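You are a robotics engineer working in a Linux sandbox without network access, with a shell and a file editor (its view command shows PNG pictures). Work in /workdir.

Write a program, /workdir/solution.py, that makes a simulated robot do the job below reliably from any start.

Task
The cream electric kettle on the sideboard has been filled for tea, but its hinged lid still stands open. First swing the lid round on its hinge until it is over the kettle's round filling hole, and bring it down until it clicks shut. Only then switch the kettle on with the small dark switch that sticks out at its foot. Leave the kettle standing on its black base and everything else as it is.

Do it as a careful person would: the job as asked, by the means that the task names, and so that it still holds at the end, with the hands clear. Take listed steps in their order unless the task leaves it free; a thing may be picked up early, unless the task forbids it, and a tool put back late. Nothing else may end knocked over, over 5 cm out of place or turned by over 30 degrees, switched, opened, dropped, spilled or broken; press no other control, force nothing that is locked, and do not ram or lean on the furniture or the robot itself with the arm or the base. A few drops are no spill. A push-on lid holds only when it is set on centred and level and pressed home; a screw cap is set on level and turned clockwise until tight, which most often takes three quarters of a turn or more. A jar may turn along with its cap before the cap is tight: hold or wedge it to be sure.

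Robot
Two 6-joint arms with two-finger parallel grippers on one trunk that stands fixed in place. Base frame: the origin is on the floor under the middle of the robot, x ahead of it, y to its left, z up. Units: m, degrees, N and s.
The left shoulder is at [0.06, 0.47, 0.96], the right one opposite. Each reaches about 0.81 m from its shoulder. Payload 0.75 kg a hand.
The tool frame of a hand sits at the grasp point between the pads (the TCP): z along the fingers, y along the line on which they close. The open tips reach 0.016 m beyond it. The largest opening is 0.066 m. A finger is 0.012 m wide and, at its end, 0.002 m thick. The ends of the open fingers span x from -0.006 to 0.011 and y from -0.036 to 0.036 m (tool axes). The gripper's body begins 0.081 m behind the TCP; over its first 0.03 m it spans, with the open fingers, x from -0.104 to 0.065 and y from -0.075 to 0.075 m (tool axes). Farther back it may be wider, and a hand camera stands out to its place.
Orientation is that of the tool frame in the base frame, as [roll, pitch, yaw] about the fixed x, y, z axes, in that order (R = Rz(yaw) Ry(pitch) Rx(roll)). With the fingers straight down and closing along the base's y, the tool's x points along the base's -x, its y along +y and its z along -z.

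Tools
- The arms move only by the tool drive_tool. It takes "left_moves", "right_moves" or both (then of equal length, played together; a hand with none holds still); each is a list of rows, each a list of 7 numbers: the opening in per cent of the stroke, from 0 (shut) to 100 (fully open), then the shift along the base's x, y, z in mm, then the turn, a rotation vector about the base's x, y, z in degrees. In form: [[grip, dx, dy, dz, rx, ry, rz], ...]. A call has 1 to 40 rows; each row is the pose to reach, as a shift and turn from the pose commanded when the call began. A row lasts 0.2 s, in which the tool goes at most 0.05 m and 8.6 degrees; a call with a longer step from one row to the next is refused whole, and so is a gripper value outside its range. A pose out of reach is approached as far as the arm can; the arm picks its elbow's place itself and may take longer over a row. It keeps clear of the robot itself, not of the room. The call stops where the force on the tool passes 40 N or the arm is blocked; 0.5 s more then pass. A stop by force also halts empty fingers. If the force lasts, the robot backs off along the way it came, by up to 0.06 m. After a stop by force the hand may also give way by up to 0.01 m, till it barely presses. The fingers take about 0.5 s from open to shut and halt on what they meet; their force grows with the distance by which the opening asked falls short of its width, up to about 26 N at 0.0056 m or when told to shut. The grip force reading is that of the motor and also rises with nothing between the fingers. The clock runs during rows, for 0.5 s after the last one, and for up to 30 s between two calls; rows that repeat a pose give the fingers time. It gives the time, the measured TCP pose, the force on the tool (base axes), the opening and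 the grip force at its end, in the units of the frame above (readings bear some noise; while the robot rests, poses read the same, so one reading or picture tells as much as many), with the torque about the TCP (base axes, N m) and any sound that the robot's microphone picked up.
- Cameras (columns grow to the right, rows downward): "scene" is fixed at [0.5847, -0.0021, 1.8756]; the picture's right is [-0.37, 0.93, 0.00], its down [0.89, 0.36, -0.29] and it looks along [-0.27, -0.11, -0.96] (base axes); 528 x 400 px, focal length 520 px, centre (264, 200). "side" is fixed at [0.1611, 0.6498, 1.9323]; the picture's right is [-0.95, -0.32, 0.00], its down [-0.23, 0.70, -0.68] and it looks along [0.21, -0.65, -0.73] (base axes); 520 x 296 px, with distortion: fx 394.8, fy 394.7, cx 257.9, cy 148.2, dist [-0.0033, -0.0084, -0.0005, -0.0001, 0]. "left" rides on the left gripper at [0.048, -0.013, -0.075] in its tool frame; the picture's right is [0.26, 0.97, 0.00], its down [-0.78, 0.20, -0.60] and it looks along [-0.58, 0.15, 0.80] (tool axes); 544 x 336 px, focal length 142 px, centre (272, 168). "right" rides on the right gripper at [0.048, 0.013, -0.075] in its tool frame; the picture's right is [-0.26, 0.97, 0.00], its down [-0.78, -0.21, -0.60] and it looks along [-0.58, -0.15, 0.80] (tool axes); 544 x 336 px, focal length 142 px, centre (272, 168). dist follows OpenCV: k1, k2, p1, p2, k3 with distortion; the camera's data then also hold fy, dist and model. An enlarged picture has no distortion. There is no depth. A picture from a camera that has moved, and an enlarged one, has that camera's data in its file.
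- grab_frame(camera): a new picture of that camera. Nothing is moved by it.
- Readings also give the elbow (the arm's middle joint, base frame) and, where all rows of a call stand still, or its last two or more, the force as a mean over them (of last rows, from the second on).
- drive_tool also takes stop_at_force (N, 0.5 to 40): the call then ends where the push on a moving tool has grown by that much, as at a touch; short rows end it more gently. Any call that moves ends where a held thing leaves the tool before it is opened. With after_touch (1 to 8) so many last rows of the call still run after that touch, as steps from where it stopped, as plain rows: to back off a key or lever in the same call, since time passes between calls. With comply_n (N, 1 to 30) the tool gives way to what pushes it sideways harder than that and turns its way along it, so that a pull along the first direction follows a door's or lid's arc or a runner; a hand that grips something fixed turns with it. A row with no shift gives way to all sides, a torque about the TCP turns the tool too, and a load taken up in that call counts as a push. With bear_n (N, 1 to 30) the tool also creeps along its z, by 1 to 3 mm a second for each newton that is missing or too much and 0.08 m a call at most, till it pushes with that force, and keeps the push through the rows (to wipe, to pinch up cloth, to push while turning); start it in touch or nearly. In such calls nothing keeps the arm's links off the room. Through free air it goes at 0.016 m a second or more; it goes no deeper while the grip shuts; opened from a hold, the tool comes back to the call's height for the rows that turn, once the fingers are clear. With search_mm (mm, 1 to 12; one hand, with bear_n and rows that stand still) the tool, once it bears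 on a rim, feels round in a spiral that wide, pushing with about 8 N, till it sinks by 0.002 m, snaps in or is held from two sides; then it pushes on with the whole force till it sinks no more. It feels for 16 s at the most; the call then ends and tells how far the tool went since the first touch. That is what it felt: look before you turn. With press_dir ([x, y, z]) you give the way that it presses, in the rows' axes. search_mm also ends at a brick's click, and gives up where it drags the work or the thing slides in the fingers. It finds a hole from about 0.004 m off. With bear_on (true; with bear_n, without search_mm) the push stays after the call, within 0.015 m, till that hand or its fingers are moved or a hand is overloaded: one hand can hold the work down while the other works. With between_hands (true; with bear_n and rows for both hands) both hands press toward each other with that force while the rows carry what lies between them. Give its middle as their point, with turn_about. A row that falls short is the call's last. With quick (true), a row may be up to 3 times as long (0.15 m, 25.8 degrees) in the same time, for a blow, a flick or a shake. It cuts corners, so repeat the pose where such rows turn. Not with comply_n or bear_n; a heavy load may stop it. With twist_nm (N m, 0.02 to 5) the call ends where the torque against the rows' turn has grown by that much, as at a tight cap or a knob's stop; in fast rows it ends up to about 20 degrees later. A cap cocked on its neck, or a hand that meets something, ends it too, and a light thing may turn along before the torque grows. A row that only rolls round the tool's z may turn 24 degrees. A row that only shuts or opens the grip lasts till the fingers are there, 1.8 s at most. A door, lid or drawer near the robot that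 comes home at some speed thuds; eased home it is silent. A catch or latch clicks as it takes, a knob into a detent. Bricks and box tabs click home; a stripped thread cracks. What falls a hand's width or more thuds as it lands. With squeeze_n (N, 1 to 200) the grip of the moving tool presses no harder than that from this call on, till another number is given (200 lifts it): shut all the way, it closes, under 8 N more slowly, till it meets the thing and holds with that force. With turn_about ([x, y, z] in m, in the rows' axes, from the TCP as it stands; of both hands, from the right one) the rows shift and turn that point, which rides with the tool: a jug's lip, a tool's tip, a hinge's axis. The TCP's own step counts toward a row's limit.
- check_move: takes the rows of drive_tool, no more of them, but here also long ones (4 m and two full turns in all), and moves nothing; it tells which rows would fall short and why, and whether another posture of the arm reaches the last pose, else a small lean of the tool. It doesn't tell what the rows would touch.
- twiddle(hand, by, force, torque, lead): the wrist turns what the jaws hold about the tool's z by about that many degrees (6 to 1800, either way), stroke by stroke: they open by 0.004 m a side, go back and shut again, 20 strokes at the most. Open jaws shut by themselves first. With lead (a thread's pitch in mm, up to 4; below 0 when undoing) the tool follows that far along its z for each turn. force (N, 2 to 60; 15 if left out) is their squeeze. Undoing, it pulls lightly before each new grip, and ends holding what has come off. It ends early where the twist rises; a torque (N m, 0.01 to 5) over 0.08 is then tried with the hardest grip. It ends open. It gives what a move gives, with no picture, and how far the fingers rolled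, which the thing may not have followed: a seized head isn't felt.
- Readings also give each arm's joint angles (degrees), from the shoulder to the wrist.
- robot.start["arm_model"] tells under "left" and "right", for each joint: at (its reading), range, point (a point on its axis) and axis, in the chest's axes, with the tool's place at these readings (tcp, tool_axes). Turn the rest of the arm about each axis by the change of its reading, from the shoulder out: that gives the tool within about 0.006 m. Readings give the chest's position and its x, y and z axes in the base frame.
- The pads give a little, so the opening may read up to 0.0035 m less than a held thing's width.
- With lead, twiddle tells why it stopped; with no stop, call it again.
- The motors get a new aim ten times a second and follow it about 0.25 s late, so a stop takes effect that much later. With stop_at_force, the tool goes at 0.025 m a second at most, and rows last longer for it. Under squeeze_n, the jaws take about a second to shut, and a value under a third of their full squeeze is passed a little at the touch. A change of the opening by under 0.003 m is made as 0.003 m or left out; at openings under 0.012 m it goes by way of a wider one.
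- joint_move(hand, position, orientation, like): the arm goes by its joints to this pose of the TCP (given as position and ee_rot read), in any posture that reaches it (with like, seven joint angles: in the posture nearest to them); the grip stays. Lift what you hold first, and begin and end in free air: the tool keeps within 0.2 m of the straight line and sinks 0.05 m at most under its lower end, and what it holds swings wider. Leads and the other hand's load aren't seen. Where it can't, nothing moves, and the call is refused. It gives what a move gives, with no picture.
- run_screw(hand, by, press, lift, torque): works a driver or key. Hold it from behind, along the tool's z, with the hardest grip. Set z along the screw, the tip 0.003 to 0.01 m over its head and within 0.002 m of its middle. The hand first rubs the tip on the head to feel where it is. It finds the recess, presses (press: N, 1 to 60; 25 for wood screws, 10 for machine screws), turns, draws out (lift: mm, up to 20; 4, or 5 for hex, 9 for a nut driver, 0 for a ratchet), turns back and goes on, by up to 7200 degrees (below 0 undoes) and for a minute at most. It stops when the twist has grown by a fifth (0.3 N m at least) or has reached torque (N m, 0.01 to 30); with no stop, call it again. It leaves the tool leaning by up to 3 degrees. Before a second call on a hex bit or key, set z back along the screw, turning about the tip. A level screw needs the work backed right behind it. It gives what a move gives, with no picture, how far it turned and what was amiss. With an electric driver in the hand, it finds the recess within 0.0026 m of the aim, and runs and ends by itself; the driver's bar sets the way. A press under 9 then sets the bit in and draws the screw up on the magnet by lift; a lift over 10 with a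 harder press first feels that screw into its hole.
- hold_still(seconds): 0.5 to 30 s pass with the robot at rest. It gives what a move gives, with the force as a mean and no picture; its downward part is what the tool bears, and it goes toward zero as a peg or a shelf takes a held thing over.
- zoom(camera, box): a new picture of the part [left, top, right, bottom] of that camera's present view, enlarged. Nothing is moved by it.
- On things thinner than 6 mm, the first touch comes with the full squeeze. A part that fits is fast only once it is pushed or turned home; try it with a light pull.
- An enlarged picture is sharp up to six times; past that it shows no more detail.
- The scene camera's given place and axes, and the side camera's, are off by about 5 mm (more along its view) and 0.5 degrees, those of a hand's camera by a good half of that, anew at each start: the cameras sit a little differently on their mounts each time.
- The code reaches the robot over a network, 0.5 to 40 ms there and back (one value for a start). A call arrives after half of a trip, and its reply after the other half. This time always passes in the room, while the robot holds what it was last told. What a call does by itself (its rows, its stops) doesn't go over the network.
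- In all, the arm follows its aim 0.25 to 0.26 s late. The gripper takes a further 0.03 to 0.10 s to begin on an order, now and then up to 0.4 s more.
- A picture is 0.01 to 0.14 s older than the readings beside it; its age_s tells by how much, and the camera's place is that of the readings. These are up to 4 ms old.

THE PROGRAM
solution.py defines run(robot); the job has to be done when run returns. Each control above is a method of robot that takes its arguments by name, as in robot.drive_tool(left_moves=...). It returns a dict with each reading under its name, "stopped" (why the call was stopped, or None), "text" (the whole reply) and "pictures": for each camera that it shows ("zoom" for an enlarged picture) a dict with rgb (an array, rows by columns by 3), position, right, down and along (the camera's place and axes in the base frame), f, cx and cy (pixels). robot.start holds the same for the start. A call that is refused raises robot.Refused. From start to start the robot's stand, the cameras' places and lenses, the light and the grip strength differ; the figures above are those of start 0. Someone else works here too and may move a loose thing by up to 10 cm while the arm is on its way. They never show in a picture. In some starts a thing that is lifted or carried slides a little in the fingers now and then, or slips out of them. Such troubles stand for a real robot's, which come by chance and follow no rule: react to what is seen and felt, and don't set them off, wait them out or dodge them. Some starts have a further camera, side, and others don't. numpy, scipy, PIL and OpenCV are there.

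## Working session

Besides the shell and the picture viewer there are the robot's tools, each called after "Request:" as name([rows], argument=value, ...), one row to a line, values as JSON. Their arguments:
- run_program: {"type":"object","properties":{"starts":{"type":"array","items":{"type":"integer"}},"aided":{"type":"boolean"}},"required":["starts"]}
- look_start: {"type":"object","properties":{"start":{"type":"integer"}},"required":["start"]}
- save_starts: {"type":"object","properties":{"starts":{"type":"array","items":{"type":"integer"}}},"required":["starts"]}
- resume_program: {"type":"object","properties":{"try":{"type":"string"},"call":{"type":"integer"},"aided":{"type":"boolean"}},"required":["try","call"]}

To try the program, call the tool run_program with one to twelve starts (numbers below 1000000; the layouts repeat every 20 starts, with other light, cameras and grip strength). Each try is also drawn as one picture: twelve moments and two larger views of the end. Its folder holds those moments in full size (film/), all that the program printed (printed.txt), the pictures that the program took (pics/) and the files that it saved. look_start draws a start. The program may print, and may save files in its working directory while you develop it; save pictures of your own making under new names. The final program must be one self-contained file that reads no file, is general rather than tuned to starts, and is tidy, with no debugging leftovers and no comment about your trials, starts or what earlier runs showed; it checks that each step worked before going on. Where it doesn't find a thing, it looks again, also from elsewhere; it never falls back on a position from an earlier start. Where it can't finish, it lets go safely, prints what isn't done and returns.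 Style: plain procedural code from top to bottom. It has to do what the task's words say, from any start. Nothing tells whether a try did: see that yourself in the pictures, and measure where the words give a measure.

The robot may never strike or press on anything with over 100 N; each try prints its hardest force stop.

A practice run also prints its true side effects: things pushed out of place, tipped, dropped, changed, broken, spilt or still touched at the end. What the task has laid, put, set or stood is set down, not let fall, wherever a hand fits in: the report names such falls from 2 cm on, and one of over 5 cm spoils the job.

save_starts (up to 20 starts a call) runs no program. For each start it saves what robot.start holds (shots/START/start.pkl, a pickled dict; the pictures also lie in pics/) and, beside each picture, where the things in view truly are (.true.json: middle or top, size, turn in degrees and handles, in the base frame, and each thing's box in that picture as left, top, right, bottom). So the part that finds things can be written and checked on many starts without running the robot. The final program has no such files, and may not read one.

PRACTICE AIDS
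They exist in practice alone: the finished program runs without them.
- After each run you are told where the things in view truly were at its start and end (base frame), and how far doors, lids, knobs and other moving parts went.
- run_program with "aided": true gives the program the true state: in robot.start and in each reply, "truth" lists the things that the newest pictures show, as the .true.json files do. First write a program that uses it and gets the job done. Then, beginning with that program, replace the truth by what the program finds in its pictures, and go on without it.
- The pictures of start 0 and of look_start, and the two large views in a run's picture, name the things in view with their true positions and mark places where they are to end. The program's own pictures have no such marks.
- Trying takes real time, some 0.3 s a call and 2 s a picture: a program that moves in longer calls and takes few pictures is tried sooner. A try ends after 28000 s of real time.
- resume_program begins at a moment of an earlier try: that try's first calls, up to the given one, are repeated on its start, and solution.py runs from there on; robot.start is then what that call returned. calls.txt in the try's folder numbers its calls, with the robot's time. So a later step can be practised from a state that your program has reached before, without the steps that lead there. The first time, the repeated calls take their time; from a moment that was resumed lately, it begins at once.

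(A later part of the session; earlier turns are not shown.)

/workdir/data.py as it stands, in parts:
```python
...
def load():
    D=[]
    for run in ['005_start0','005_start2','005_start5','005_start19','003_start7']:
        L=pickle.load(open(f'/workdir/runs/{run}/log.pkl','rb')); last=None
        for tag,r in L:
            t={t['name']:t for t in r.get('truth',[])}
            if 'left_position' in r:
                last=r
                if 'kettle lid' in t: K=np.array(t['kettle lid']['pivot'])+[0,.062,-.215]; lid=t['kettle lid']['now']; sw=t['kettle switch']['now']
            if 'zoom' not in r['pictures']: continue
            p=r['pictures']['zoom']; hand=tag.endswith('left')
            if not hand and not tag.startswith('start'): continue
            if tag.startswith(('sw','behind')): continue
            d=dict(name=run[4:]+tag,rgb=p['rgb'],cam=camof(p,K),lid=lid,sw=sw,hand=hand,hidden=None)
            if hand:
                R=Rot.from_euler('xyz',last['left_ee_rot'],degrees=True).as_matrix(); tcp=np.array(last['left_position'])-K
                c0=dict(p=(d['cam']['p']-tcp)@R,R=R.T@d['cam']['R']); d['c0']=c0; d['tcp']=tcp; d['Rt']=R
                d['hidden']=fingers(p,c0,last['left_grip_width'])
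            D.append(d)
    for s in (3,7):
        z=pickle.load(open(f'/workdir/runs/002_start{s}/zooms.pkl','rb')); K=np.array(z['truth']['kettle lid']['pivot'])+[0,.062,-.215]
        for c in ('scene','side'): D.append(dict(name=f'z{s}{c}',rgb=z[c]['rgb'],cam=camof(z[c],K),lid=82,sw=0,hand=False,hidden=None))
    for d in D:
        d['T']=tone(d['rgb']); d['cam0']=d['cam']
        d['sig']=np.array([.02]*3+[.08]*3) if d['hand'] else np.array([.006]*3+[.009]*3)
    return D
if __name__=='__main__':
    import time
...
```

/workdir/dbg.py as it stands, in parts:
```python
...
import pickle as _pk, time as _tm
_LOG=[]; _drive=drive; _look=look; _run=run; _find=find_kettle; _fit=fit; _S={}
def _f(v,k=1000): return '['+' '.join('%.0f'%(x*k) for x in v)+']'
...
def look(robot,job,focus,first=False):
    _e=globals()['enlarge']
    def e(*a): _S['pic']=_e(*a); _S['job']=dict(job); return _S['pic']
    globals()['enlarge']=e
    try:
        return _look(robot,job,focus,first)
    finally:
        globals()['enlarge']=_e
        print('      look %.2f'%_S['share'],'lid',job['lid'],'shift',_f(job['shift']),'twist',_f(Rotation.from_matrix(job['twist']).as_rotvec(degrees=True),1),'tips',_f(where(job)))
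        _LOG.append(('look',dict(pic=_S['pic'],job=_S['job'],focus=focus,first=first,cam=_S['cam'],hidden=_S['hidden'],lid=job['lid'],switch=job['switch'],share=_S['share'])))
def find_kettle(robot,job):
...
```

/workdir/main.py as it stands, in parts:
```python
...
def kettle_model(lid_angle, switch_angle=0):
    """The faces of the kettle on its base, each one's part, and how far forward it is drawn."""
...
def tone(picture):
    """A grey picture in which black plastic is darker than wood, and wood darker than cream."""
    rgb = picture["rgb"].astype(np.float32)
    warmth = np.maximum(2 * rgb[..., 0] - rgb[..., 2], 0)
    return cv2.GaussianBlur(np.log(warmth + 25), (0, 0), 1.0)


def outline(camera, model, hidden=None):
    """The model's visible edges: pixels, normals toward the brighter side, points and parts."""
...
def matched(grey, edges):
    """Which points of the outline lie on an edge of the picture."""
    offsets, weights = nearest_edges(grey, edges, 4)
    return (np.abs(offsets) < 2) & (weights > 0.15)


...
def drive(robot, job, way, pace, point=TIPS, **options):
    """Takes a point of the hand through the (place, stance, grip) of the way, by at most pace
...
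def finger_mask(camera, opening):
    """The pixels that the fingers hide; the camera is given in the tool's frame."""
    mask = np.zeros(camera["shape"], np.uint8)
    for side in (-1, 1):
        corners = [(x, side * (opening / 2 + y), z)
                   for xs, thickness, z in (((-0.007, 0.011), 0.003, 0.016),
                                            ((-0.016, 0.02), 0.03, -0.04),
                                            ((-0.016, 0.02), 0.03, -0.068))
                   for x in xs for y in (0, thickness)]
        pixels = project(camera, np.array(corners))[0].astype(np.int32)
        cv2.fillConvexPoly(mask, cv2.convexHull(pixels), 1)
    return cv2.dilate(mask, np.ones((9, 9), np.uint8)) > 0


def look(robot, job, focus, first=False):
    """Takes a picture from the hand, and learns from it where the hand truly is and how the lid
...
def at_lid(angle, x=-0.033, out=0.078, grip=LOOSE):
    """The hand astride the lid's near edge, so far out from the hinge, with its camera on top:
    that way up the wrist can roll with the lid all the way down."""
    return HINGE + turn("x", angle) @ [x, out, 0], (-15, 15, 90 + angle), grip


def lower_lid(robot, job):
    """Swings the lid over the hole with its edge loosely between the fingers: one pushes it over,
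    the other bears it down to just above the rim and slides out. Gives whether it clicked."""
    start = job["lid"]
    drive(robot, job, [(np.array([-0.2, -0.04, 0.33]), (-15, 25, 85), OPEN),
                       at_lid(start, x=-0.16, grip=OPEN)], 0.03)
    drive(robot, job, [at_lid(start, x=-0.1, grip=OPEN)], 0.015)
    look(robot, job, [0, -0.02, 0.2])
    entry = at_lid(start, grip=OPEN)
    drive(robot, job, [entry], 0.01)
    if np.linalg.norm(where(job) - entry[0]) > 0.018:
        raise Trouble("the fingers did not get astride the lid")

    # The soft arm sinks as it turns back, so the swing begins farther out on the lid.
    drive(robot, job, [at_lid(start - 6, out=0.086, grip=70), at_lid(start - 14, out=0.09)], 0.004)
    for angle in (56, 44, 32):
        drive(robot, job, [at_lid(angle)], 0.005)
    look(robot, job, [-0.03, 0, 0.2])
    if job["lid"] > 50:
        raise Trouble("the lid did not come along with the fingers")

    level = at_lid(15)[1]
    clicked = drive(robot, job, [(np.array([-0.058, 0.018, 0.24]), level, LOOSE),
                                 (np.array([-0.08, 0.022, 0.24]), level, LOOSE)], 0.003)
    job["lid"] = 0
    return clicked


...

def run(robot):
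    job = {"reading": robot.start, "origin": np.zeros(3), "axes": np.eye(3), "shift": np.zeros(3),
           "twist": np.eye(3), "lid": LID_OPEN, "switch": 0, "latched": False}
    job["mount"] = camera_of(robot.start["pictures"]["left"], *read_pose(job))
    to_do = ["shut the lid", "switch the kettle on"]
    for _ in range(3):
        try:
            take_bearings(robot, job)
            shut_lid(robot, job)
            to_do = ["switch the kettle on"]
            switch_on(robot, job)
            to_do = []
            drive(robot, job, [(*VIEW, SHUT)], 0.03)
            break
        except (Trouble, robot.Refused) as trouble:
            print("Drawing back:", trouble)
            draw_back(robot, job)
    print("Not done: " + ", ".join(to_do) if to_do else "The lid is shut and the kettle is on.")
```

View /workdir/runs/006_start0/film.png

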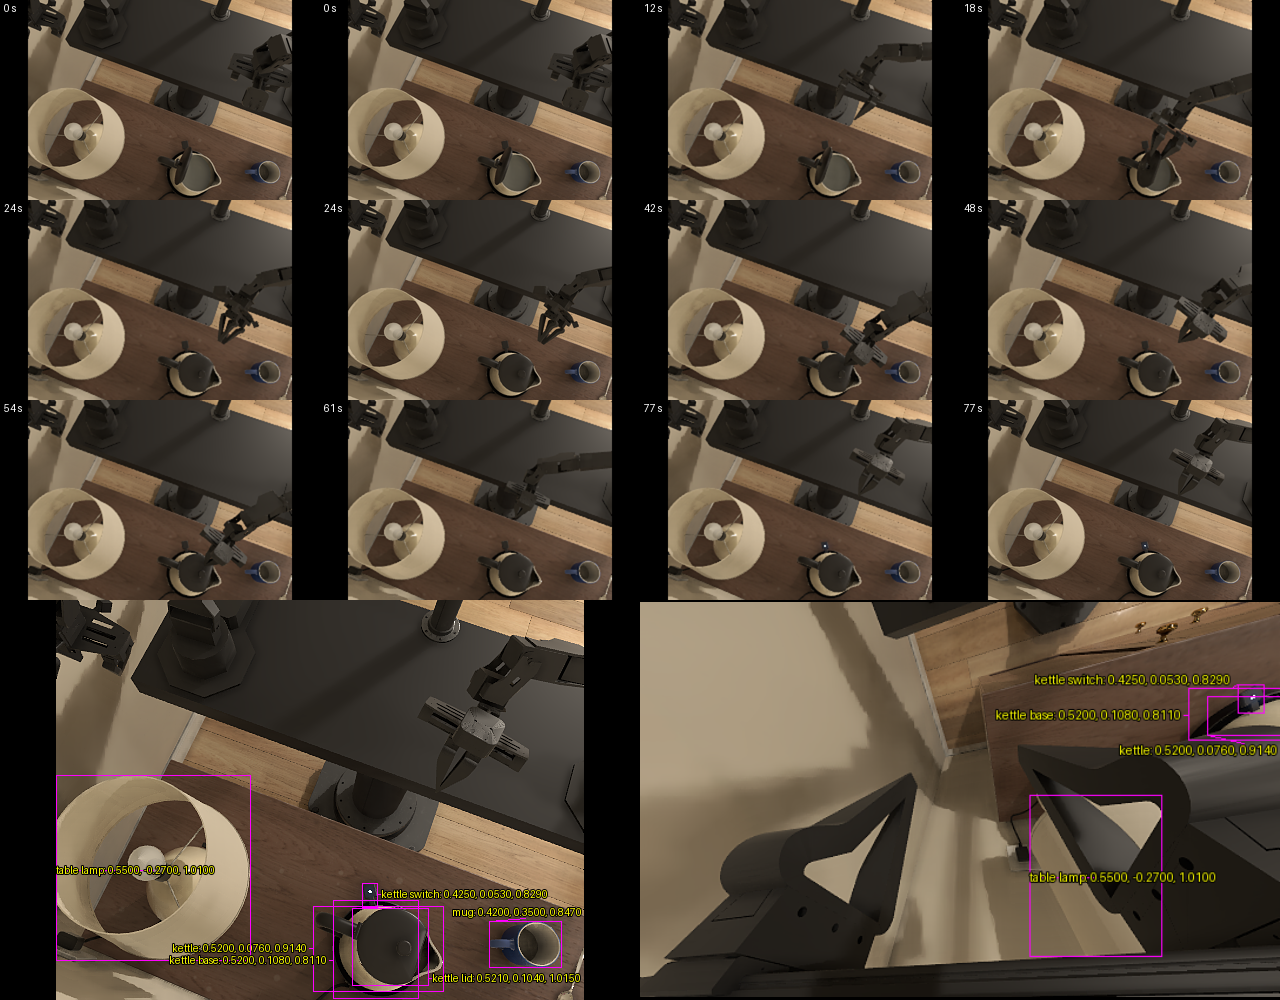

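```bash
cd /workdir && cat > ov.py <<'EOF'
# usage: ov.py cols run:idx[,idx..] ...   overlay of the fitted outline on the looks
import sys,pickle,glob,cv2,numpy as np, main as m
def overlay(L,label=''):
    img=L['pic']['rgb'].copy()
    img=(255*(img/255.)**0.7).astype(np.uint8)
    e=m.outline(L['cam'],m.kettle_model(L['lid'],L['switch']),L['hidden'])
    if len(e['pixels']):
        ok=m.matched(m.tone(L['pic']),e)
        for (u,v),o in zip(e['pixels'][::2],ok[::2]): img[int(round(v)),int(round(u))]=(0,255,0) if o else (255,0,0)
    c,_=cv2.findContours(L['hidden'].astype(np.uint8),cv2.RETR_LIST,cv2.CHAIN_APPROX_SIMPLE); cv2.drawContours(img,c,-1,(0,120,255),1)
    cv2.putText(img,'%s %.2f lid %d'%(label,L['share'],L['lid']),(4,14),0,0.5,(255,255,0),1)
    return img
def sheet(ims,cols):
    h=max(i.shape[0] for i in ims); w=max(i.shape[1] for i in ims)
    S=np.zeros((h*((len(ims)+cols-1)//cols),w*cols,3),np.uint8)
    for k,i in enumerate(ims): S[k//cols*h:k//cols*h+i.shape[0],k%cols*w:k%cols*w+i.shape[1]]=i
    cv2.imwrite('v.png',S[...,::-1])
if __name__=='__main__':
    ims=[]
    for a in sys.argv[2:]:
        r,ix=a.split(':')
        for d in sorted(glob.glob('runs/'+r)):
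            Ls=[x for k,x in pickle.load(open(d+'/log.pkl','rb')) if k=='look']
            for i in (range(len(Ls)) if ix=='all' else map(int,ix.split(','))):
                if i<len(Ls): ims.append(overlay(Ls[i],d[5:]+':%d'%i))
    sheet(ims,int(sys.argv[1]))
EOF
python3 ov.py 2 006_start0:0,1,2,7,8,9; cat runs/006_start0/calls.txt | sed -n 14p; python3 - <<'EOF'
import pickle
L=pickle.load(open('/workdir/runs/006_start0/log.pkl','rb'))
print([x for k,x in L if k=='drive'][7]['text'])
print([x for k,x in L if k=='drive'][11]['text'])
EOF
```

```text
14 24.4 s drive_tool
time: 22.3
left_position: [0.4675, 0.1167, 1.0655]
left_ee_rot: [107.7, -30.8, 66.2]
left_force: [8.7, -12.8, -1.7]
left_moment: [-0.01, 0.0, 0.2]
left_grip_width: 0.0262
left_grasp_force: 0.3
left_joint angles: [54.1, 9.1, 0.0, 106.5, -98.0, 38.5, -9.8]
left_elbow: [0.1221, 0.3839, 1.247]
right_position: [0.2999, -0.47, 1.1583]
right_ee_rot: [-179.8, -0.4, 179.8]
right_force: [1.3, -0.1, 0.5]
right_moment: [0.06, -0.03, -0.04]
right_grip_width: 0.0659
right_grasp_force: 0.0
right_joint angles: [0.1, -19.3, 0.0, 90.8, -0.2, 109.0, 0.1]
right_elbow: [0.0168, -0.4698, 1.2632]
left joints allow a turn about the tool's z of: [160.0, -180.0]
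chest position: [-0.0, -0.0, 0.96]
chest axes: [[1.0, 0.0, 0.0], [0.0, 1.0, 0.0], [0.0, 0.0, 1.0]]
time: 41.8
left_position: [0.4808, 0.1227, 1.0396]
left_ee_rot: [-179.0, 45.0, 160.7]
left_force: [-3.6, 4.7, -4.7]
left_moment: [-0.23, -0.29, -0.17]
left_grip_width: 0.0
left_grasp_force: 20.5
left_joint angles: [45.9, 12.0, 0.0, 89.7, -28.1, 39.7, 41.7]
left_elbow: [0.144, 0.3841, 1.241]
right_position: [0.3, -0.4699, 1.1586]
right_ee_rot: [-179.8, -0.4, 179.9]
right_force: [-0.2, -0.6, -1.0]
right_moment: [0.04, -0.01, 0.0]
right_grip_width: 0.0659
right_grasp_force: 0.0
right_joint angles: [0.1, -19.3, 0.0, 90.8, -0.2, 109.0, 0.1]
right_elbow: [0.0168, -0.4698, 1.2632]
left joints allow a turn about the tool's z of: [210.0, -130.0]
chest position: [-0.0, -0.0, 0.96]
chest axes: [[1.0, 0.0, 0.0], [0.0, 1.0, 0.0], [0.0, 0.0, 1.0]]
stopped in row 17 (left hand): the force on the tool changed by as much as was asked; the commanded pose now lies on the row's line, as far along as the tool got
```

View /workdir/v.png

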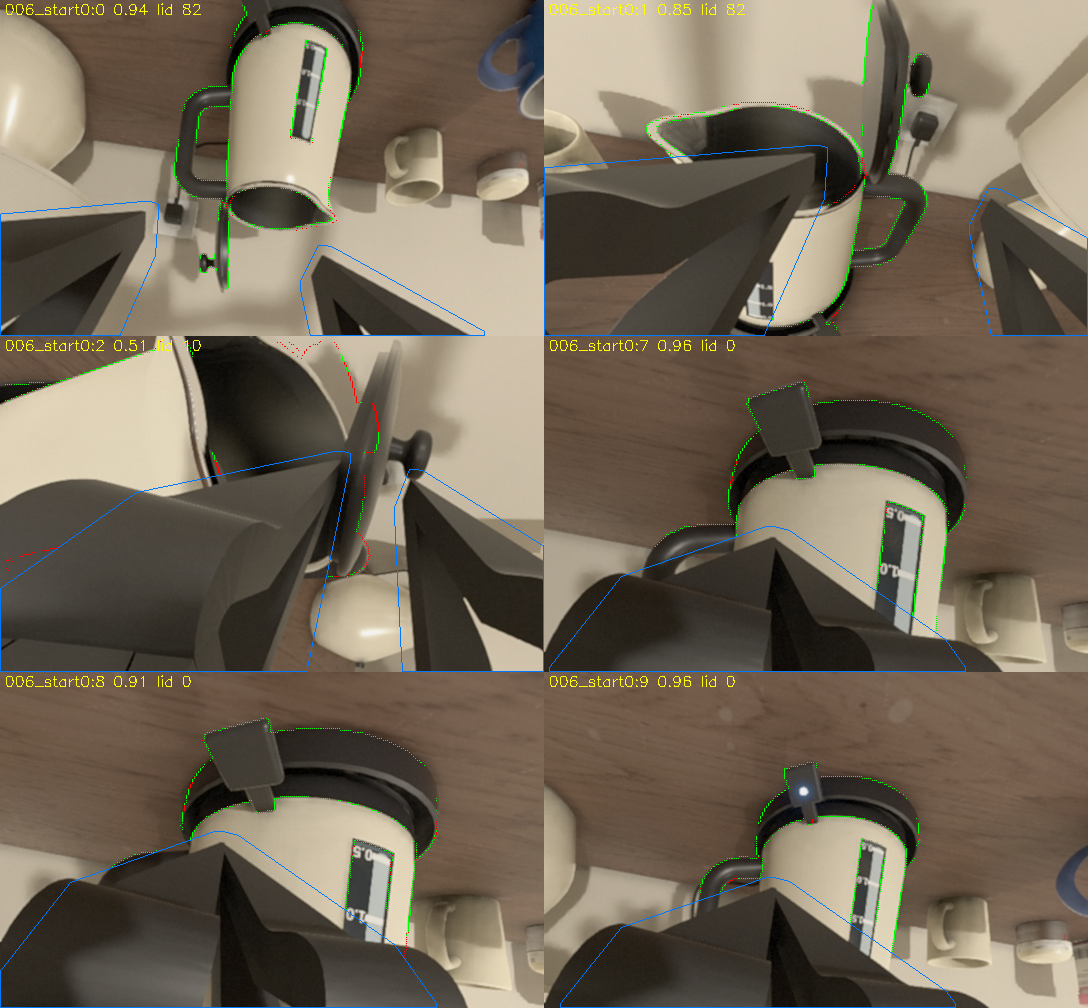

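```bash
cd /workdir && python3 - <<'EOF'
s=open('main.py').read()
s=s.replace('''        drive(robot, job, [at_lid(angle)], 0.005)
    look(robot''','''        drive(robot, job, [at_lid(angle)], 0.005)
    job["lid"] = angle - 2
    look(robot''')
s=s.replace('''                                            ((-0.016, 0.02), 0.03, -0.04),
                                            ((-0.016, 0.02), 0.03, -0.068))''','''                                            ((-0.016, 0.02), 0.03, -0.04),
                                            ((-0.016, 0.02), 0.05, -0.055),
                                            ((-0.016, 0.02), 0.05, -0.068))''')
open('main.py','w').write(s)
EOF
cat main.py dbg.py > solution.py
```

```text
(no output)
```

Request:
run_program(starts=[0,2,5,19], aided=true)

```text
start 0: the program ran to its end; ended at 49 s after 27 calls; force stops 0; side effects: none; picture: runs/007_start0/film.png
truly, at the start (base frame, m): kettle lid middle [0.521, 0.055, 1.072], turned to 82.0 degrees (shut 0.0, open 82.0); kettle switch middle [0.423, 0.053, 0.838], turned to 0.0 degrees (shut 0.0, open 14.0); table lamp switch middle [0.466, -0.27, 0.892], slid to -0.0 (shut 0.0, open 0.002); kettle middle [0.52, 0.077, 0.914], turned -90.0 degrees; table lamp middle [0.55, -0.27, 1.01], turned -90.0 degrees; mug middle [0.42, 0.35, 0.847], turned -70.0 degrees
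truly, at the end (base frame, m): kettle lid middle [0.521, 0.104, 1.015], turned to -0.0 degrees (shut 0.0, open 82.0); kettle switch middle [0.425, 0.053, 0.829], turned to 14.0 degrees (shut 0.0, open 14.0); kettle middle [0.52, 0.076, 0.914], turned -90.0 degrees; table lamp switch middle [0.466, -0.27, 0.892], slid to -0.0 (shut 0.0, open 0.002); table lamp middle [0.55, -0.27, 1.01], turned -90.0 degrees; kettle base middle [0.52, 0.108, 0.811], turned -90.0 degrees
truly, parts that move: kettle lid turns from 0 (shut) to 82 (open) degrees: 82 at the start, -0 to 82 on the way, -0 at the end; kettle switch turns from 0 (shut) to 14 (open) degrees: 0 at the start, 0 to 14 on the way, 14 at the end; table lamp switch slides from 0 (shut) to 2 (open) mm: -0 at the start, -0 to -0 on the way, -0 at the end; top sideboard drawer slides from 0 (shut) to 308 (open) mm: 0 at the start, 0 to 0 on the way, 0 at the end
find True 0.95 [522 98 802] yaw 0.6 82 4.0s
  6.1 go [-210 -20 350] err [-1 -2 -11] F [5 -18 8] [(82.0, [0.521, 0.055, 1.072])]
      look 0.94 lid 82 shift [6 -11 -3] twist [0 -1 1] tips [-205 -33 337]
 12.3 go [-160 -51 292] err [-2 6 13] F [-1 -4 5] [(82.0, [0.521, 0.055, 1.072])]
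 13.8 go [-100 -51 292] err [-1 2 -4] F [-6 9 -1] [(82.0, [0.521, 0.055, 1.072])]
      look 0.87 lid 82 shift [6 -12 -3] twist [0 -0 1] tips [-100 -50 288]
 16.2 go [-33 -51 292] err [-0 -1 -2] F [-9 12 -2] [(82.0, [0.521, 0.055, 1.072])]
 18.4 go [-33 -28 298] err [4 -6 -13] F [9 -14 -1] [(64.3, [0.521, 0.072, 1.067])]
 19.7 go [-33 -18 280] err [1 1 1] F [9 -13 -1] [(52.5, [0.521, 0.082, 1.061])]
 21.0 go [-33 -6 269] err [-0 0 1] F [9 -14 -1] [(41.4, [0.521, 0.09, 1.053])]
 22.4 go [-33 4 256] err [-1 1 0] F [8 -13 -2] [(29.8, [0.521, 0.097, 1.044])]
      look 0.60 lid 30 shift [7 -14 -1] twist [0 -0 1] tips [-33 3 259]
 27.4 go [-80 22 240] err [1 1 4] F [9 -10 -2] [(-0.0, [0.521, 0.105, 1.015])] heard: click
 31.8 go [-210 -20 350] err [-3 3 10] F [-3 14 -10] [(-0.0, [0.521, 0.105, 1.015])]
      look 0.95 lid 0 shift [9 -10 0] twist [1 -0 0] tips [-211 -13 360]
 34.6 go [-170 -65 160] err [-1 1 4] F [-1 -3 5] [(-0.0, [0.521, 0.105, 1.015])]
      look 0.98 lid 0 shift [9 -9 -1] twist [1 -1 1] tips [-172 -63 163]
 37.6 go [-98 -57 100] err [-2 4 -5] F [-8 13 1] [(-0.0, [0.521, 0.105, 1.015])]
      look 0.95 lid 0 shift [9 -8 -2] twist [0 -1 1] tips [-94 -52 99]
 39.3 go [-98 -57 70] err [1 -3 3] F [-3 2 4] [(-0.0, [0.521, 0.105, 1.015])]
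      look 0.91 lid 0 shift [9 -7 -1] twist [-0 -1 1] tips [-91 -59 78]
 43.5 go [-98 -57 15] err [4 -2 14] F [0 -1 0] [(-0.0, [0.521, 0.104, 1.015])] heard: click stopped in row 15 (left hand): the force on the tool changed by as muc
 45.0 go [-89 -59 83] err [-2 1 -16] F [-1 -1 -8] [(-0.0, [0.521, 0.104, 1.015])]
 46.9 go [-170 -65 160] err [4 -2 3] F [1 2 -9] [(-0.0, [0.521, 0.104, 1.015])]
      look 0.97 lid 0 shift [8 -8 -4] twist [0 -1 1] tips [-167 -69 160]
 49.4 go [-210 -20 350] err [3 -8 5] F [2 -1 -8] [(-0.0, [0.521, 0.104, 1.015])]
The lid is shut and the kettle is on.

start 2: the program ran to its end; ended at 50 s after 27 calls; force stops 0; side effects: none; picture: runs/007_start2/film.png
truly, at the start (base frame, m): kettle lid middle [0.571, 0.005, 1.072], turned to 82.0 degrees (shut 0.0, open 82.0); kettle switch middle [0.473, 0.003, 0.838], turned to 0.0 degrees (shut 0.0, open 14.0); table lamp switch middle [0.516, -0.32, 0.892], slid to -0.0 (shut 0.0, open 0.002); table lamp middle [0.6, -0.32, 1.01], turned -90.0 degrees; mug middle [0.47, 0.3, 0.847], turned -70.0 degrees
truly, at the end (base frame, m): kettle lid middle [0.571, 0.055, 1.015], turned to -0.0 degrees (shut 0.0, open 82.0); kettle switch middle [0.474, 0.003, 0.829], turned to 14.0 degrees (shut 0.0, open 14.0); kettle middle [0.57, 0.027, 0.914], turned -90.0 degrees; table lamp switch middle [0.516, -0.32, 0.892], slid to -0.0 (shut 0.0, open 0.002); kettle base middle [0.57, 0.058, 0.811], turned -90.0 degrees; table lamp middle [0.6, -0.32, 1.01], turned -90.0 degrees
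truly, parts that move: kettle lid turns from 0 (shut) to 82 (open) degrees: 82 at the start, -0 to 82 on the way, -0 at the end; kettle switch turns from 0 (shut) to 14 (open) degrees: 0 at the start, 0 to 14 on the way, 14 at the end; table lamp switch slides from 0 (shut) to 2 (open) mm: -0 at the start, -0 to -0 on the way, -0 at the end; top sideboard drawer slides from 0 (shut) to 308 (open) mm: 0 at the start, 0 to 0 on the way, 0 at the end
find True 0.97 [570 66 794] yaw 0.1 82 4.0s
  6.0 go [-210 -20 350] err [-1 0 -4] F [4 -11 10] [(82.0, [0.571, 0.005, 1.072])]
      look 0.83 lid 82 shift [5 14 -14] twist [2 -0 -3] tips [-205 -5 332]
 12.3 go [-160 -51 292] err [-2 1 6] F [0 -3 6] [(82.0, [0.571, 0.005, 1.072])]
 13.9 go [-100 -51 292] err [-2 1 -7] F [-10 17 -3] [(82.0, [0.571, 0.005, 1.072])]
      look 0.78 lid 82 shift [2 12 -16] twist [2 -1 -1] tips [-104 -52 285]
 16.5 go [-33 -51 292] err [-1 -1 -1] F [-13 17 -3] [(82.0, [0.571, 0.005, 1.072])]
 18.7 go [-33 -28 298] err [7 -6 -21] F [12 -19 -1] [(62.8, [0.571, 0.023, 1.066])]
 20.0 go [-33 -18 280] err [-1 -0 2] F [13 -20 -0] [(54.6, [0.571, 0.03, 1.062])]
 21.3 go [-33 -6 269] err [-0 0 1] F [12 -18 -0] [(43.4, [0.571, 0.039, 1.055])]
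 22.7 go [-33 4 256] err [0 1 1] F [11 -18 -1] [(32.4, [0.571, 0.046, 1.046])]
      look 0.69 lid 31 shift [10 11 -10] twist [2 -1 -2] tips [-25 4 263]
 28.3 go [-80 22 240] err [0 2 5] F [12 -16 -2] [(-0.0, [0.571, 0.055, 1.015])] heard: click
 32.6 go [-210 -20 350] err [-5 3 17] F [-8 22 -16] [(-0.0, [0.571, 0.055, 1.015])]
      look 0.96 lid 0 shift [11 12 -12] twist [3 1 -2] tips [-214 -17 365]
 35.5 go [-170 -65 160] err [0 1 5] F [1 -5 6] [(-0.0, [0.571, 0.055, 1.015])]
      look 0.99 lid 0 shift [8 13 -12] twist [2 1 -2] tips [-172 -63 165]
 38.6 go [-98 -57 100] err [-3 5 -9] F [-13 19 1] [(-0.0, [0.571, 0.055, 1.015])]
      look 0.92 lid 0 shift [10 14 -12] twist [2 0 -1] tips [-94 -52 96]
 40.2 go [-98 -57 70] err [1 -2 3] F [-4 4 4] [(-0.0, [0.571, 0.055, 1.015])]
      look 0.86 lid 0 shift [10 14 -11] twist [2 1 -1] tips [-91 -58 79]
 44.5 go [-98 -57 15] err [2 0 12] F [-4 8 -2] [(-0.0, [0.57, 0.054, 1.015])] heard: click stopped in row 15 (left hand): the force on the tool changed by as muc
 46.0 go [-91 -57 81] err [-2 4 -21] F [-2 3 -8] [(-0.0, [0.571, 0.055, 1.015])]
 48.0 go [-170 -65 160] err [5 -6 5] F [1 -2 -8] [(-0.0, [0.571, 0.055, 1.015])]
      look 0.98 lid 0 shift [9 13 -12] twist [2 1 -2] tips [-166 -72 164]
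 50.5 go [-210 -20 350] err [1 -10 4] F [1 1 -9] [(-0.0, [0.571, 0.055, 1.015])]
The lid is shut and the kettle is on.

start 5: the program ran to its end; ended at 81 s after 41 calls; force stops 0; side effects: none; picture: runs/007_start5/film.png
truly, at the start (base frame, m): kettle lid middle [0.571, 0.055, 1.072], turned to 82.0 degrees (shut 0.0, open 82.0); kettle switch middle [0.473, 0.053, 0.838], turned to 0.0 degrees (shut 0.0, open 14.0); table lamp switch middle [0.516, -0.27, 0.892], slid to -0.0 (shut 0.0, open 0.002); kettle middle [0.57, 0.077, 0.914], turned -90.0 degrees
truly, at the end (base frame, m): kettle lid middle [0.571, 0.104, 1.015], turned to -0.0 degrees (shut 0.0, open 82.0); kettle switch middle [0.475, 0.053, 0.829], turned to 14.0 degrees (shut 0.0, open 14.0); kettle middle [0.57, 0.076, 0.914], turned -90.0 degrees; table lamp switch middle [0.516, -0.27, 0.892], slid to -0.0 (shut 0.0, open 0.002); kettle base middle [0.57, 0.108, 0.811], turned -90.0 degrees; mug middle [0.47, 0.35, 0.847], turned -70.0 degrees
truly, parts that move: kettle lid turns from 0 (shut) to 82 (open) degrees: 82 at the start, -0 to 82 on the way, -0 at the end; kettle switch turns from 0 (shut) to 14 (open) degrees: 0 at the start, 0 to 14 on the way, 14 at the end; table lamp switch slides from 0 (shut) to 2 (open) mm: -0 at the start, -0 to -0 on the way, -0 at the end; top sideboard drawer slides from 0 (shut) to 308 (open) mm: 0 at the start, 0 to 0 on the way, 0 at the end; dial turns from 0 (shut) to 355 (open) degrees: 0 at the start, 0 to 0 on the way, 0 at the end
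 23.9 go [-33 4 256] err [0 1 1] F [11 -14 -4] [(25.0, [0.571, 0.099, 1.039])]
      look 0.47 lid 30 shift [32 24 -5] twist [-3 6 7] tips [-33 5 258]
Drawing back: the kettle is not where the hand's camera should show it
find True 0.61 [572 117 789] yaw 0.4 0 6.9s
 37.5 go [-210 -20 350] err [-4 2 4] F [-1 -0 -2] [(-0.0, [0.571, 0.105, 1.015])]
      look 0.77 lid 0 shift [20 20 -13] twist [-1 7 4] tips [-196 2 340]
 40.0 go [-90 15 312] err [1 -0 5] F [4 -7 6] [(-0.0, [0.571, 0.105, 1.015])]
 42.1 go [-30 15 267] err [-4 2 -0] F [-12 11 -6] [(-0.0, [0.571, 0.105, 1.015])]
 45.5 go [-30 15 207] err [2 -1 19] F [-2 3 -3] [(-0.0, [0.571, 0.105, 1.015])] stopped in row 14 (left hand): the force on the tool changed by as muc
 47.0 go [-24 13 281] err [1 2 -8] F [-5 5 -8] [(-0.0, [0.571, 0.105, 1.015])]
 49.7 go [-210 -20 350] err [1 -5 -2] F [1 -2 -7] [(-0.0, [0.571, 0.105, 1.015])]
      look 0.85 lid 0 shift [22 22 -14] twist [-1 7 4] tips [-207 -23 347]
 52.2 go [-90 15 312] err [-3 5 21] F [0 -2 7] [(-0.0, [0.571, 0.105, 1.015])]
 54.7 go [-30 15 267] err [-2 1 -7] F [-13 12 -4] [(-0.0, [0.571, 0.105, 1.015])]
 58.7 go [-30 15 207] err [3 -1 18] F [-6 6 -4] [(-0.0, [0.571, 0.104, 1.015])] stopped in row 14 (left hand): the force on the tool changed by as muc
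 60.2 go [-22 12 280] err [0 -3 -10] F [-4 5 -8] [(-0.0, [0.571, 0.104, 1.015])]
 63.0 go [-210 -20 350] err [3 -4 -0] F [1 0 -8] [(-0.0, [0.571, 0.104, 1.015])]
      look 0.88 lid 0 shift [21 22 -14] twist [-1 7 4] tips [-208 -24 350]
 65.6 go [-170 -65 160] err [-5 7 20] F [-0 -2 6] [(-0.0, [0.571, 0.104, 1.015])]
      look 0.92 lid 0 shift [17 27 -14] twist [-2 5 7] tips [-179 -53 181]
 69.1 go [-98 -57 100] err [-1 3 -6] F [-9 15 1] [(-0.0, [0.571, 0.104, 1.015])]
      look 0.59 lid 0 shift [15 24 -19] twist [-2 4 9] tips [-95 -57 93]
 70.5 go [-98 -57 70] err [3 -3 6] F [1 -2 5] [(-0.0, [0.571, 0.104, 1.015])]
      look 0.77 lid 0 shift [16 27 -19] twist [-1 3 8] tips [-89 -57 80]
 74.8 go [-98 -57 15] err [1 -0 13] F [-2 4 1] [(-0.0, [0.571, 0.104, 1.015])] heard: click stopped in row 16 (left hand): the force on the tool changed by as muc
 76.3 go [-91 -57 82] err [-2 3 -19] F [-0 1 -10] [(-0.0, [0.571, 0.104, 1.015])]
 78.2 go [-170 -65 160] err [4 -5 7] F [4 -10 -4] [(-0.0, [0.571, 0.104, 1.015])]
      look 0.94 lid 0 shift [14 26 -18] twist [-1 5 6] tips [-168 -72 168]
 80.8 go [-210 -20 350] err [1 -7 3] F [2 -4 -5] [(-0.0, [0.571, 0.104, 1.015])]
The lid is shut and the kettle is on.

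start 19: the program ran to its end; ended at 83 s after 41 calls; force stops 0; side effects: none; picture: runs/007_start19/film.png
truly, at the start (base frame, m): kettle lid middle [0.521, 0.005, 1.072], turned to 82.0 degrees (shut 0.0, open 82.0); kettle switch middle [0.423, 0.003, 0.838], turned to 0.0 degrees (shut 0.0, open 14.0); mug middle [0.42, 0.3, 0.847], turned -70.0 degrees; teaspoon middle [0.44, 0.43, 0.807], turned -10.0 degrees; table lamp middle [0.55, -0.32, 1.01], turned -90.0 degrees; lid middle [0.62, 0.6, 0.907], turned -85.0 degrees; dial middle [0.62, 0.46, 0.848], turned to 0.0 degrees (shut 0.0, open 355.0)
truly, at the end (base frame, m): kettle lid middle [0.521, 0.054, 1.015], turned to -0.0 degrees (shut 0.0, open 82.0); kettle switch middle [0.425, 0.003, 0.829], turned to 14.0 degrees (shut 0.0, open 14.0); kettle middle [0.52, 0.026, 0.914], turned -90.0 degrees; table lamp middle [0.55, -0.32, 1.01], turned -90.0 degrees; kettle base middle [0.52, 0.058, 0.811], turned -90.0 degrees; mug middle [0.42, 0.3, 0.847], turned -70.0 degrees
truly, parts that move: kettle lid turns from 0 (shut) to 82 (open) degrees: 82 at the start, -0 to 82 on the way, -0 at the end; kettle switch turns from 0 (shut) to 14 (open) degrees: 0 at the start, 0 to 14 on the way, 14 at the end; dial turns from 0 (shut) to 355 (open) degrees: 0 at the start, 0 to 0 on the way, 0 at the end; top sideboard drawer slides from 0 (shut) to 308 (open) mm: 0 at the start, 0 to 0 on the way, 0 at the end; table lamp switch slides from 0 (shut) to 2 (open) mm: -0 at the start, -0 to -0 on the way, -0 at the end
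56] err [-0 1 0] F [10 -15 -3] [(27.1, [0.521, 0.048, 1.041])]
      look 0.53 lid 24 shift [-6 -25 -1] twist [3 -3 -2] tips [-33 5 257]
Drawing back: the kettle is not where the hand's camera should show it
find True 0.86 [520 45 791] yaw 0.3 0 6.9s
 39.0 go [-210 -20 350] err [-2 6 15] F [-4 20 -11] [(-0.0, [0.521, 0.055, 1.015])]
      look 0.95 lid 0 shift [-4 -18 -6] twist [2 -4 -1] tips [-215 -32 360]
 41.6 go [-90 15 312] err [-1 -4 -17] F [8 -12 4] [(-0.0, [0.521, 0.055, 1.015])]
 43.5 go [-30 15 267] err [-3 4 13] F [-11 12 -5] [(-0.0, [0.521, 0.055, 1.015])]
 47.8 go [-30 15 207] err [0 2 15] F [-8 10 -6] [(-0.0, [0.521, 0.054, 1.015])] stopped in row 19 (left hand): the force on the tool changed by as muc
 49.3 go [-25 15 277] err [1 0 3] F [-10 12 -8] [(-0.0, [0.521, 0.054, 1.015])]
 52.0 go [-210 -20 350] err [2 -5 -8] F [0 5 -7] [(-0.0, [0.521, 0.054, 1.015])]
      look 0.94 lid 0 shift [-2 -18 -7] twist [2 -4 -1] tips [-206 -26 340]
 54.4 go [-90 15 312] err [-1 1 1] F [2 -4 1] [(-0.0, [0.521, 0.054, 1.015])]
 56.5 go [-30 15 267] err [-3 4 11] F [-6 7 -1] [(-0.0, [0.521, 0.054, 1.015])]
 60.8 go [-30 15 207] err [-0 0 15] F [-9 10 -5] [(-0.0, [0.521, 0.054, 1.015])] stopped in row 18 (left hand): the force on the tool changed by as muc
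 62.3 go [-26 14 277] err [2 3 4] F [-12 15 -8] [(-0.0, [0.521, 0.054, 1.015])]
 65.0 go [-210 -20 350] err [1 -7 -12] F [1 4 -7] [(-0.0, [0.521, 0.054, 1.015])]
      look 0.95 lid 0 shift [-2 -19 -6] twist [2 -4 -1] tips [-209 -27 338]
 67.6 go [-170 -65 160] err [-4 5 19] F [-0 -2 5] [(-0.0, [0.521, 0.054, 1.015])]
      look 0.98 lid 0 shift [-3 -19 -5] twist [2 -4 -2] tips [-175 -60 180]
 71.0 go [-98 -57 100] err [-1 2 -6] F [-10 16 1] [(-0.0, [0.521, 0.054, 1.015])]
      look 0.91 lid 0 shift [-2 -18 -8] twist [2 -4 -3] tips [-92 -54 96]
 72.6 go [-98 -57 70] err [3 -1 4] F [0 -1 6] [(-0.0, [0.521, 0.054, 1.015])]
      look 0.87 lid 0 shift [-3 -18 -6] twist [2 -4 -3] tips [-90 -58 80]
 77.0 go [-98 -57 15] err [3 -2 17] F [0 -1 -0] [(-0.0, [0.521, 0.054, 1.015])] heard: click stopped in row 16 (left hand): the force on the tool changed by as muc
 78.5 go [-90 -59 87] err [-3 2 -20] F [1 -1 -9] [(-0.0, [0.521, 0.054, 1.015])]
 80.4 go [-170 -65 160] err [5 -3 3] F [3 -3 -7] [(-0.0, [0.521, 0.054, 1.015])]
      look 0.96 lid 0 shift [-2 -19 -10] twist [2 -4 -2] tips [-164 -69 159]
 82.8 go [-210 -20 350] err [2 -10 5] F [1 -3 -7] [(-0.0, [0.521, 0.054, 1.015])]
The lid is shut and the kettle is on.
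```

```bash
cd /workdir && head -14 runs/007_start5/printed.txt; head -14 runs/007_start19/printed.txt; python3 ov.py 2 007_start0:2 007_start2:2 007_start5:1,2,7 007_start19:2
```

```text
find True 0.74 [571 117 790] yaw 0.1 82 5.7s
  7.7 go [-210 -20 350] err [0 -2 -11] F [7 -17 8] [(82.0, [0.571, 0.055, 1.072])]
      look 0.80 lid 82 shift [23 21 -9] twist [-1 8 4] tips [-189 0 329]
 14.1 go [-160 -51 292] err [-5 6 6] F [-3 10 -2] [(82.0, [0.571, 0.055, 1.072])]
 15.6 go [-100 -51 292] err [0 1 3] F [-2 -0 6] [(82.0, [0.571, 0.055, 1.072])]
      look 0.70 lid 82 shift [32 24 -5] twist [-3 6 7] tips [-90 -47 301]
 17.9 go [-33 -51 292] err [-0 1 -7] F [-10 11 -1] [(82.0, [0.571, 0.055, 1.072])]
 20.0 go [-33 -28 298] err [4 -8 -17] F [11 -15 -2] [(57.9, [0.571, 0.077, 1.064])]
 21.3 go [-33 -18 280] err [-0 2 2] F [10 -14 -2] [(46.1, [0.571, 0.087, 1.057])]
 22.6 go [-33 -6 269] err [0 1 1] F [10 -13 -2] [(35.2, [0.571, 0.094, 1.048])]
 23.9 go [-33 4 256] err [0 1 1] F [11 -14 -4] [(25.0, [0.571, 0.099, 1.039])]
      look 0.47 lid 30 shift [32 24 -5] twist [-3 6 7] tips [-33 5 258]
Drawing back: the kettle is not where the hand's camera should show it
find True 0.61 [572 117 789] yaw 0.4 0 6.9s
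find True 0.85 [521 46 791] yaw 0.2 82 5.7s
  9.2 go [-210 -20 350] err [-1 0 -4] F [-2 17 -10] [(82.0, [0.521, 0.005, 1.072])]
      look 0.96 lid 82 shift [-2 -15 -5] twist [2 -4 -1] tips [-212 -34 341]
 15.4 go [-160 -51 292] err [-1 -0 5] F [-1 0 6] [(82.0, [0.521, 0.005, 1.072])]
 16.9 go [-100 -51 292] err [-0 2 -4] F [-6 15 -2] [(82.0, [0.521, 0.005, 1.072])]
      look 0.80 lid 82 shift [-6 -25 -1] twist [3 -3 -2] tips [-104 -60 293]
 19.7 go [-33 -51 292] err [-0 -1 -2] F [-10 14 -2] [(82.0, [0.521, 0.005, 1.072])]
 21.8 go [-33 -28 298] err [4 -6 -21] F [8 -17 -2] [(61.3, [0.521, 0.024, 1.066])]
 23.1 go [-33 -18 280] err [1 -0 2] F [10 -17 -2] [(51.7, [0.521, 0.032, 1.06])]
 24.5 go [-33 -6 269] err [-0 1 1] F [10 -15 -2] [(39.1, [0.521, 0.042, 1.051])]
 25.8 go [-33 4 256] err [-0 1 0] F [10 -15 -3] [(27.1, [0.521, 0.048, 1.041])]
      look 0.53 lid 24 shift [-6 -25 -1] twist [3 -3 -2] tips [-33 5 257]
Drawing back: the kettle is not where the hand's camera should show it
find True 0.86 [520 45 791] yaw 0.3 0 6.9s
```

View /workdir/v.png

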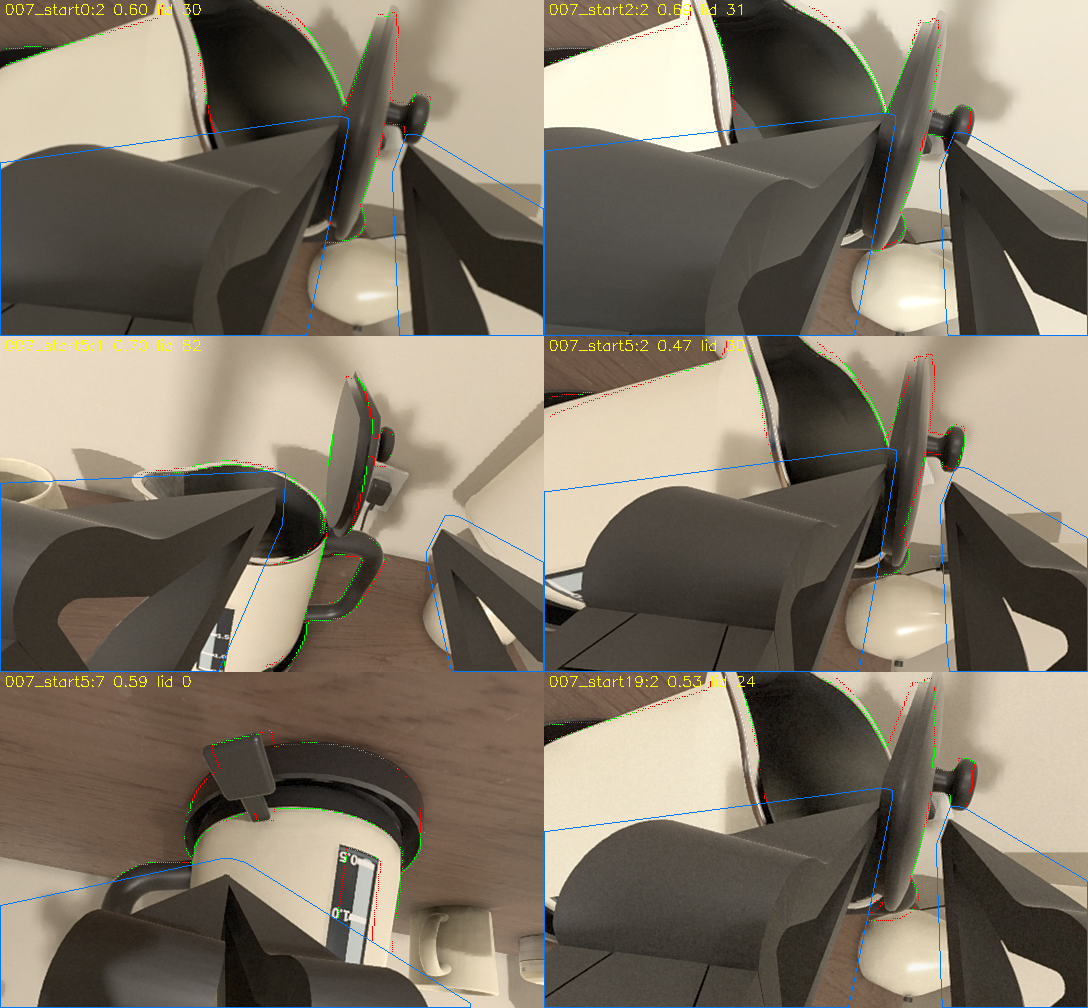

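```bash
cd /workdir && python3 - <<'EOF'
s=open('dbg.py').read()
s=s.replace("""    globals()['enlarge']=e
    try:
        return _look(robot,job,focus,first)
""","""    globals()['enlarge']=e
    wide=robot.grab_frame(camera='left')['pictures']['left'] if _WIDE else None
    try:
        return _look(robot,job,focus,first)
    except Trouble:
        if not (_WIDE and 10<job['lid']<50): raise
""").replace("dict(pic=_S['pic'],","dict(pic=_S['pic'],wide=wide,").replace("_LOG=[];","_WIDE=True; _LOG=[];")
s=s.replace("def run(robot):\n    try: _run(robot)\n    finally: _pk.dump(_LOG,open('log.pkl','wb'))","""def run(robot):
    import io,contextlib
    buf=io.StringIO()
    try:
        with contextlib.redirect_stdout(buf): _run(robot)
    finally:
        _pk.dump(_LOG,open('log.pkl','wb')); open('trace.txt','w').write(buf.getvalue())
        print('\\n'.join(l for l in buf.getvalue().split('\\n') if l[:1].isalpha() and not l.startswith('find')))""")
open('dbg.py','w').write(s)
EOF
cat main.py dbg.py > solution.py
```

```text
(no output)
```

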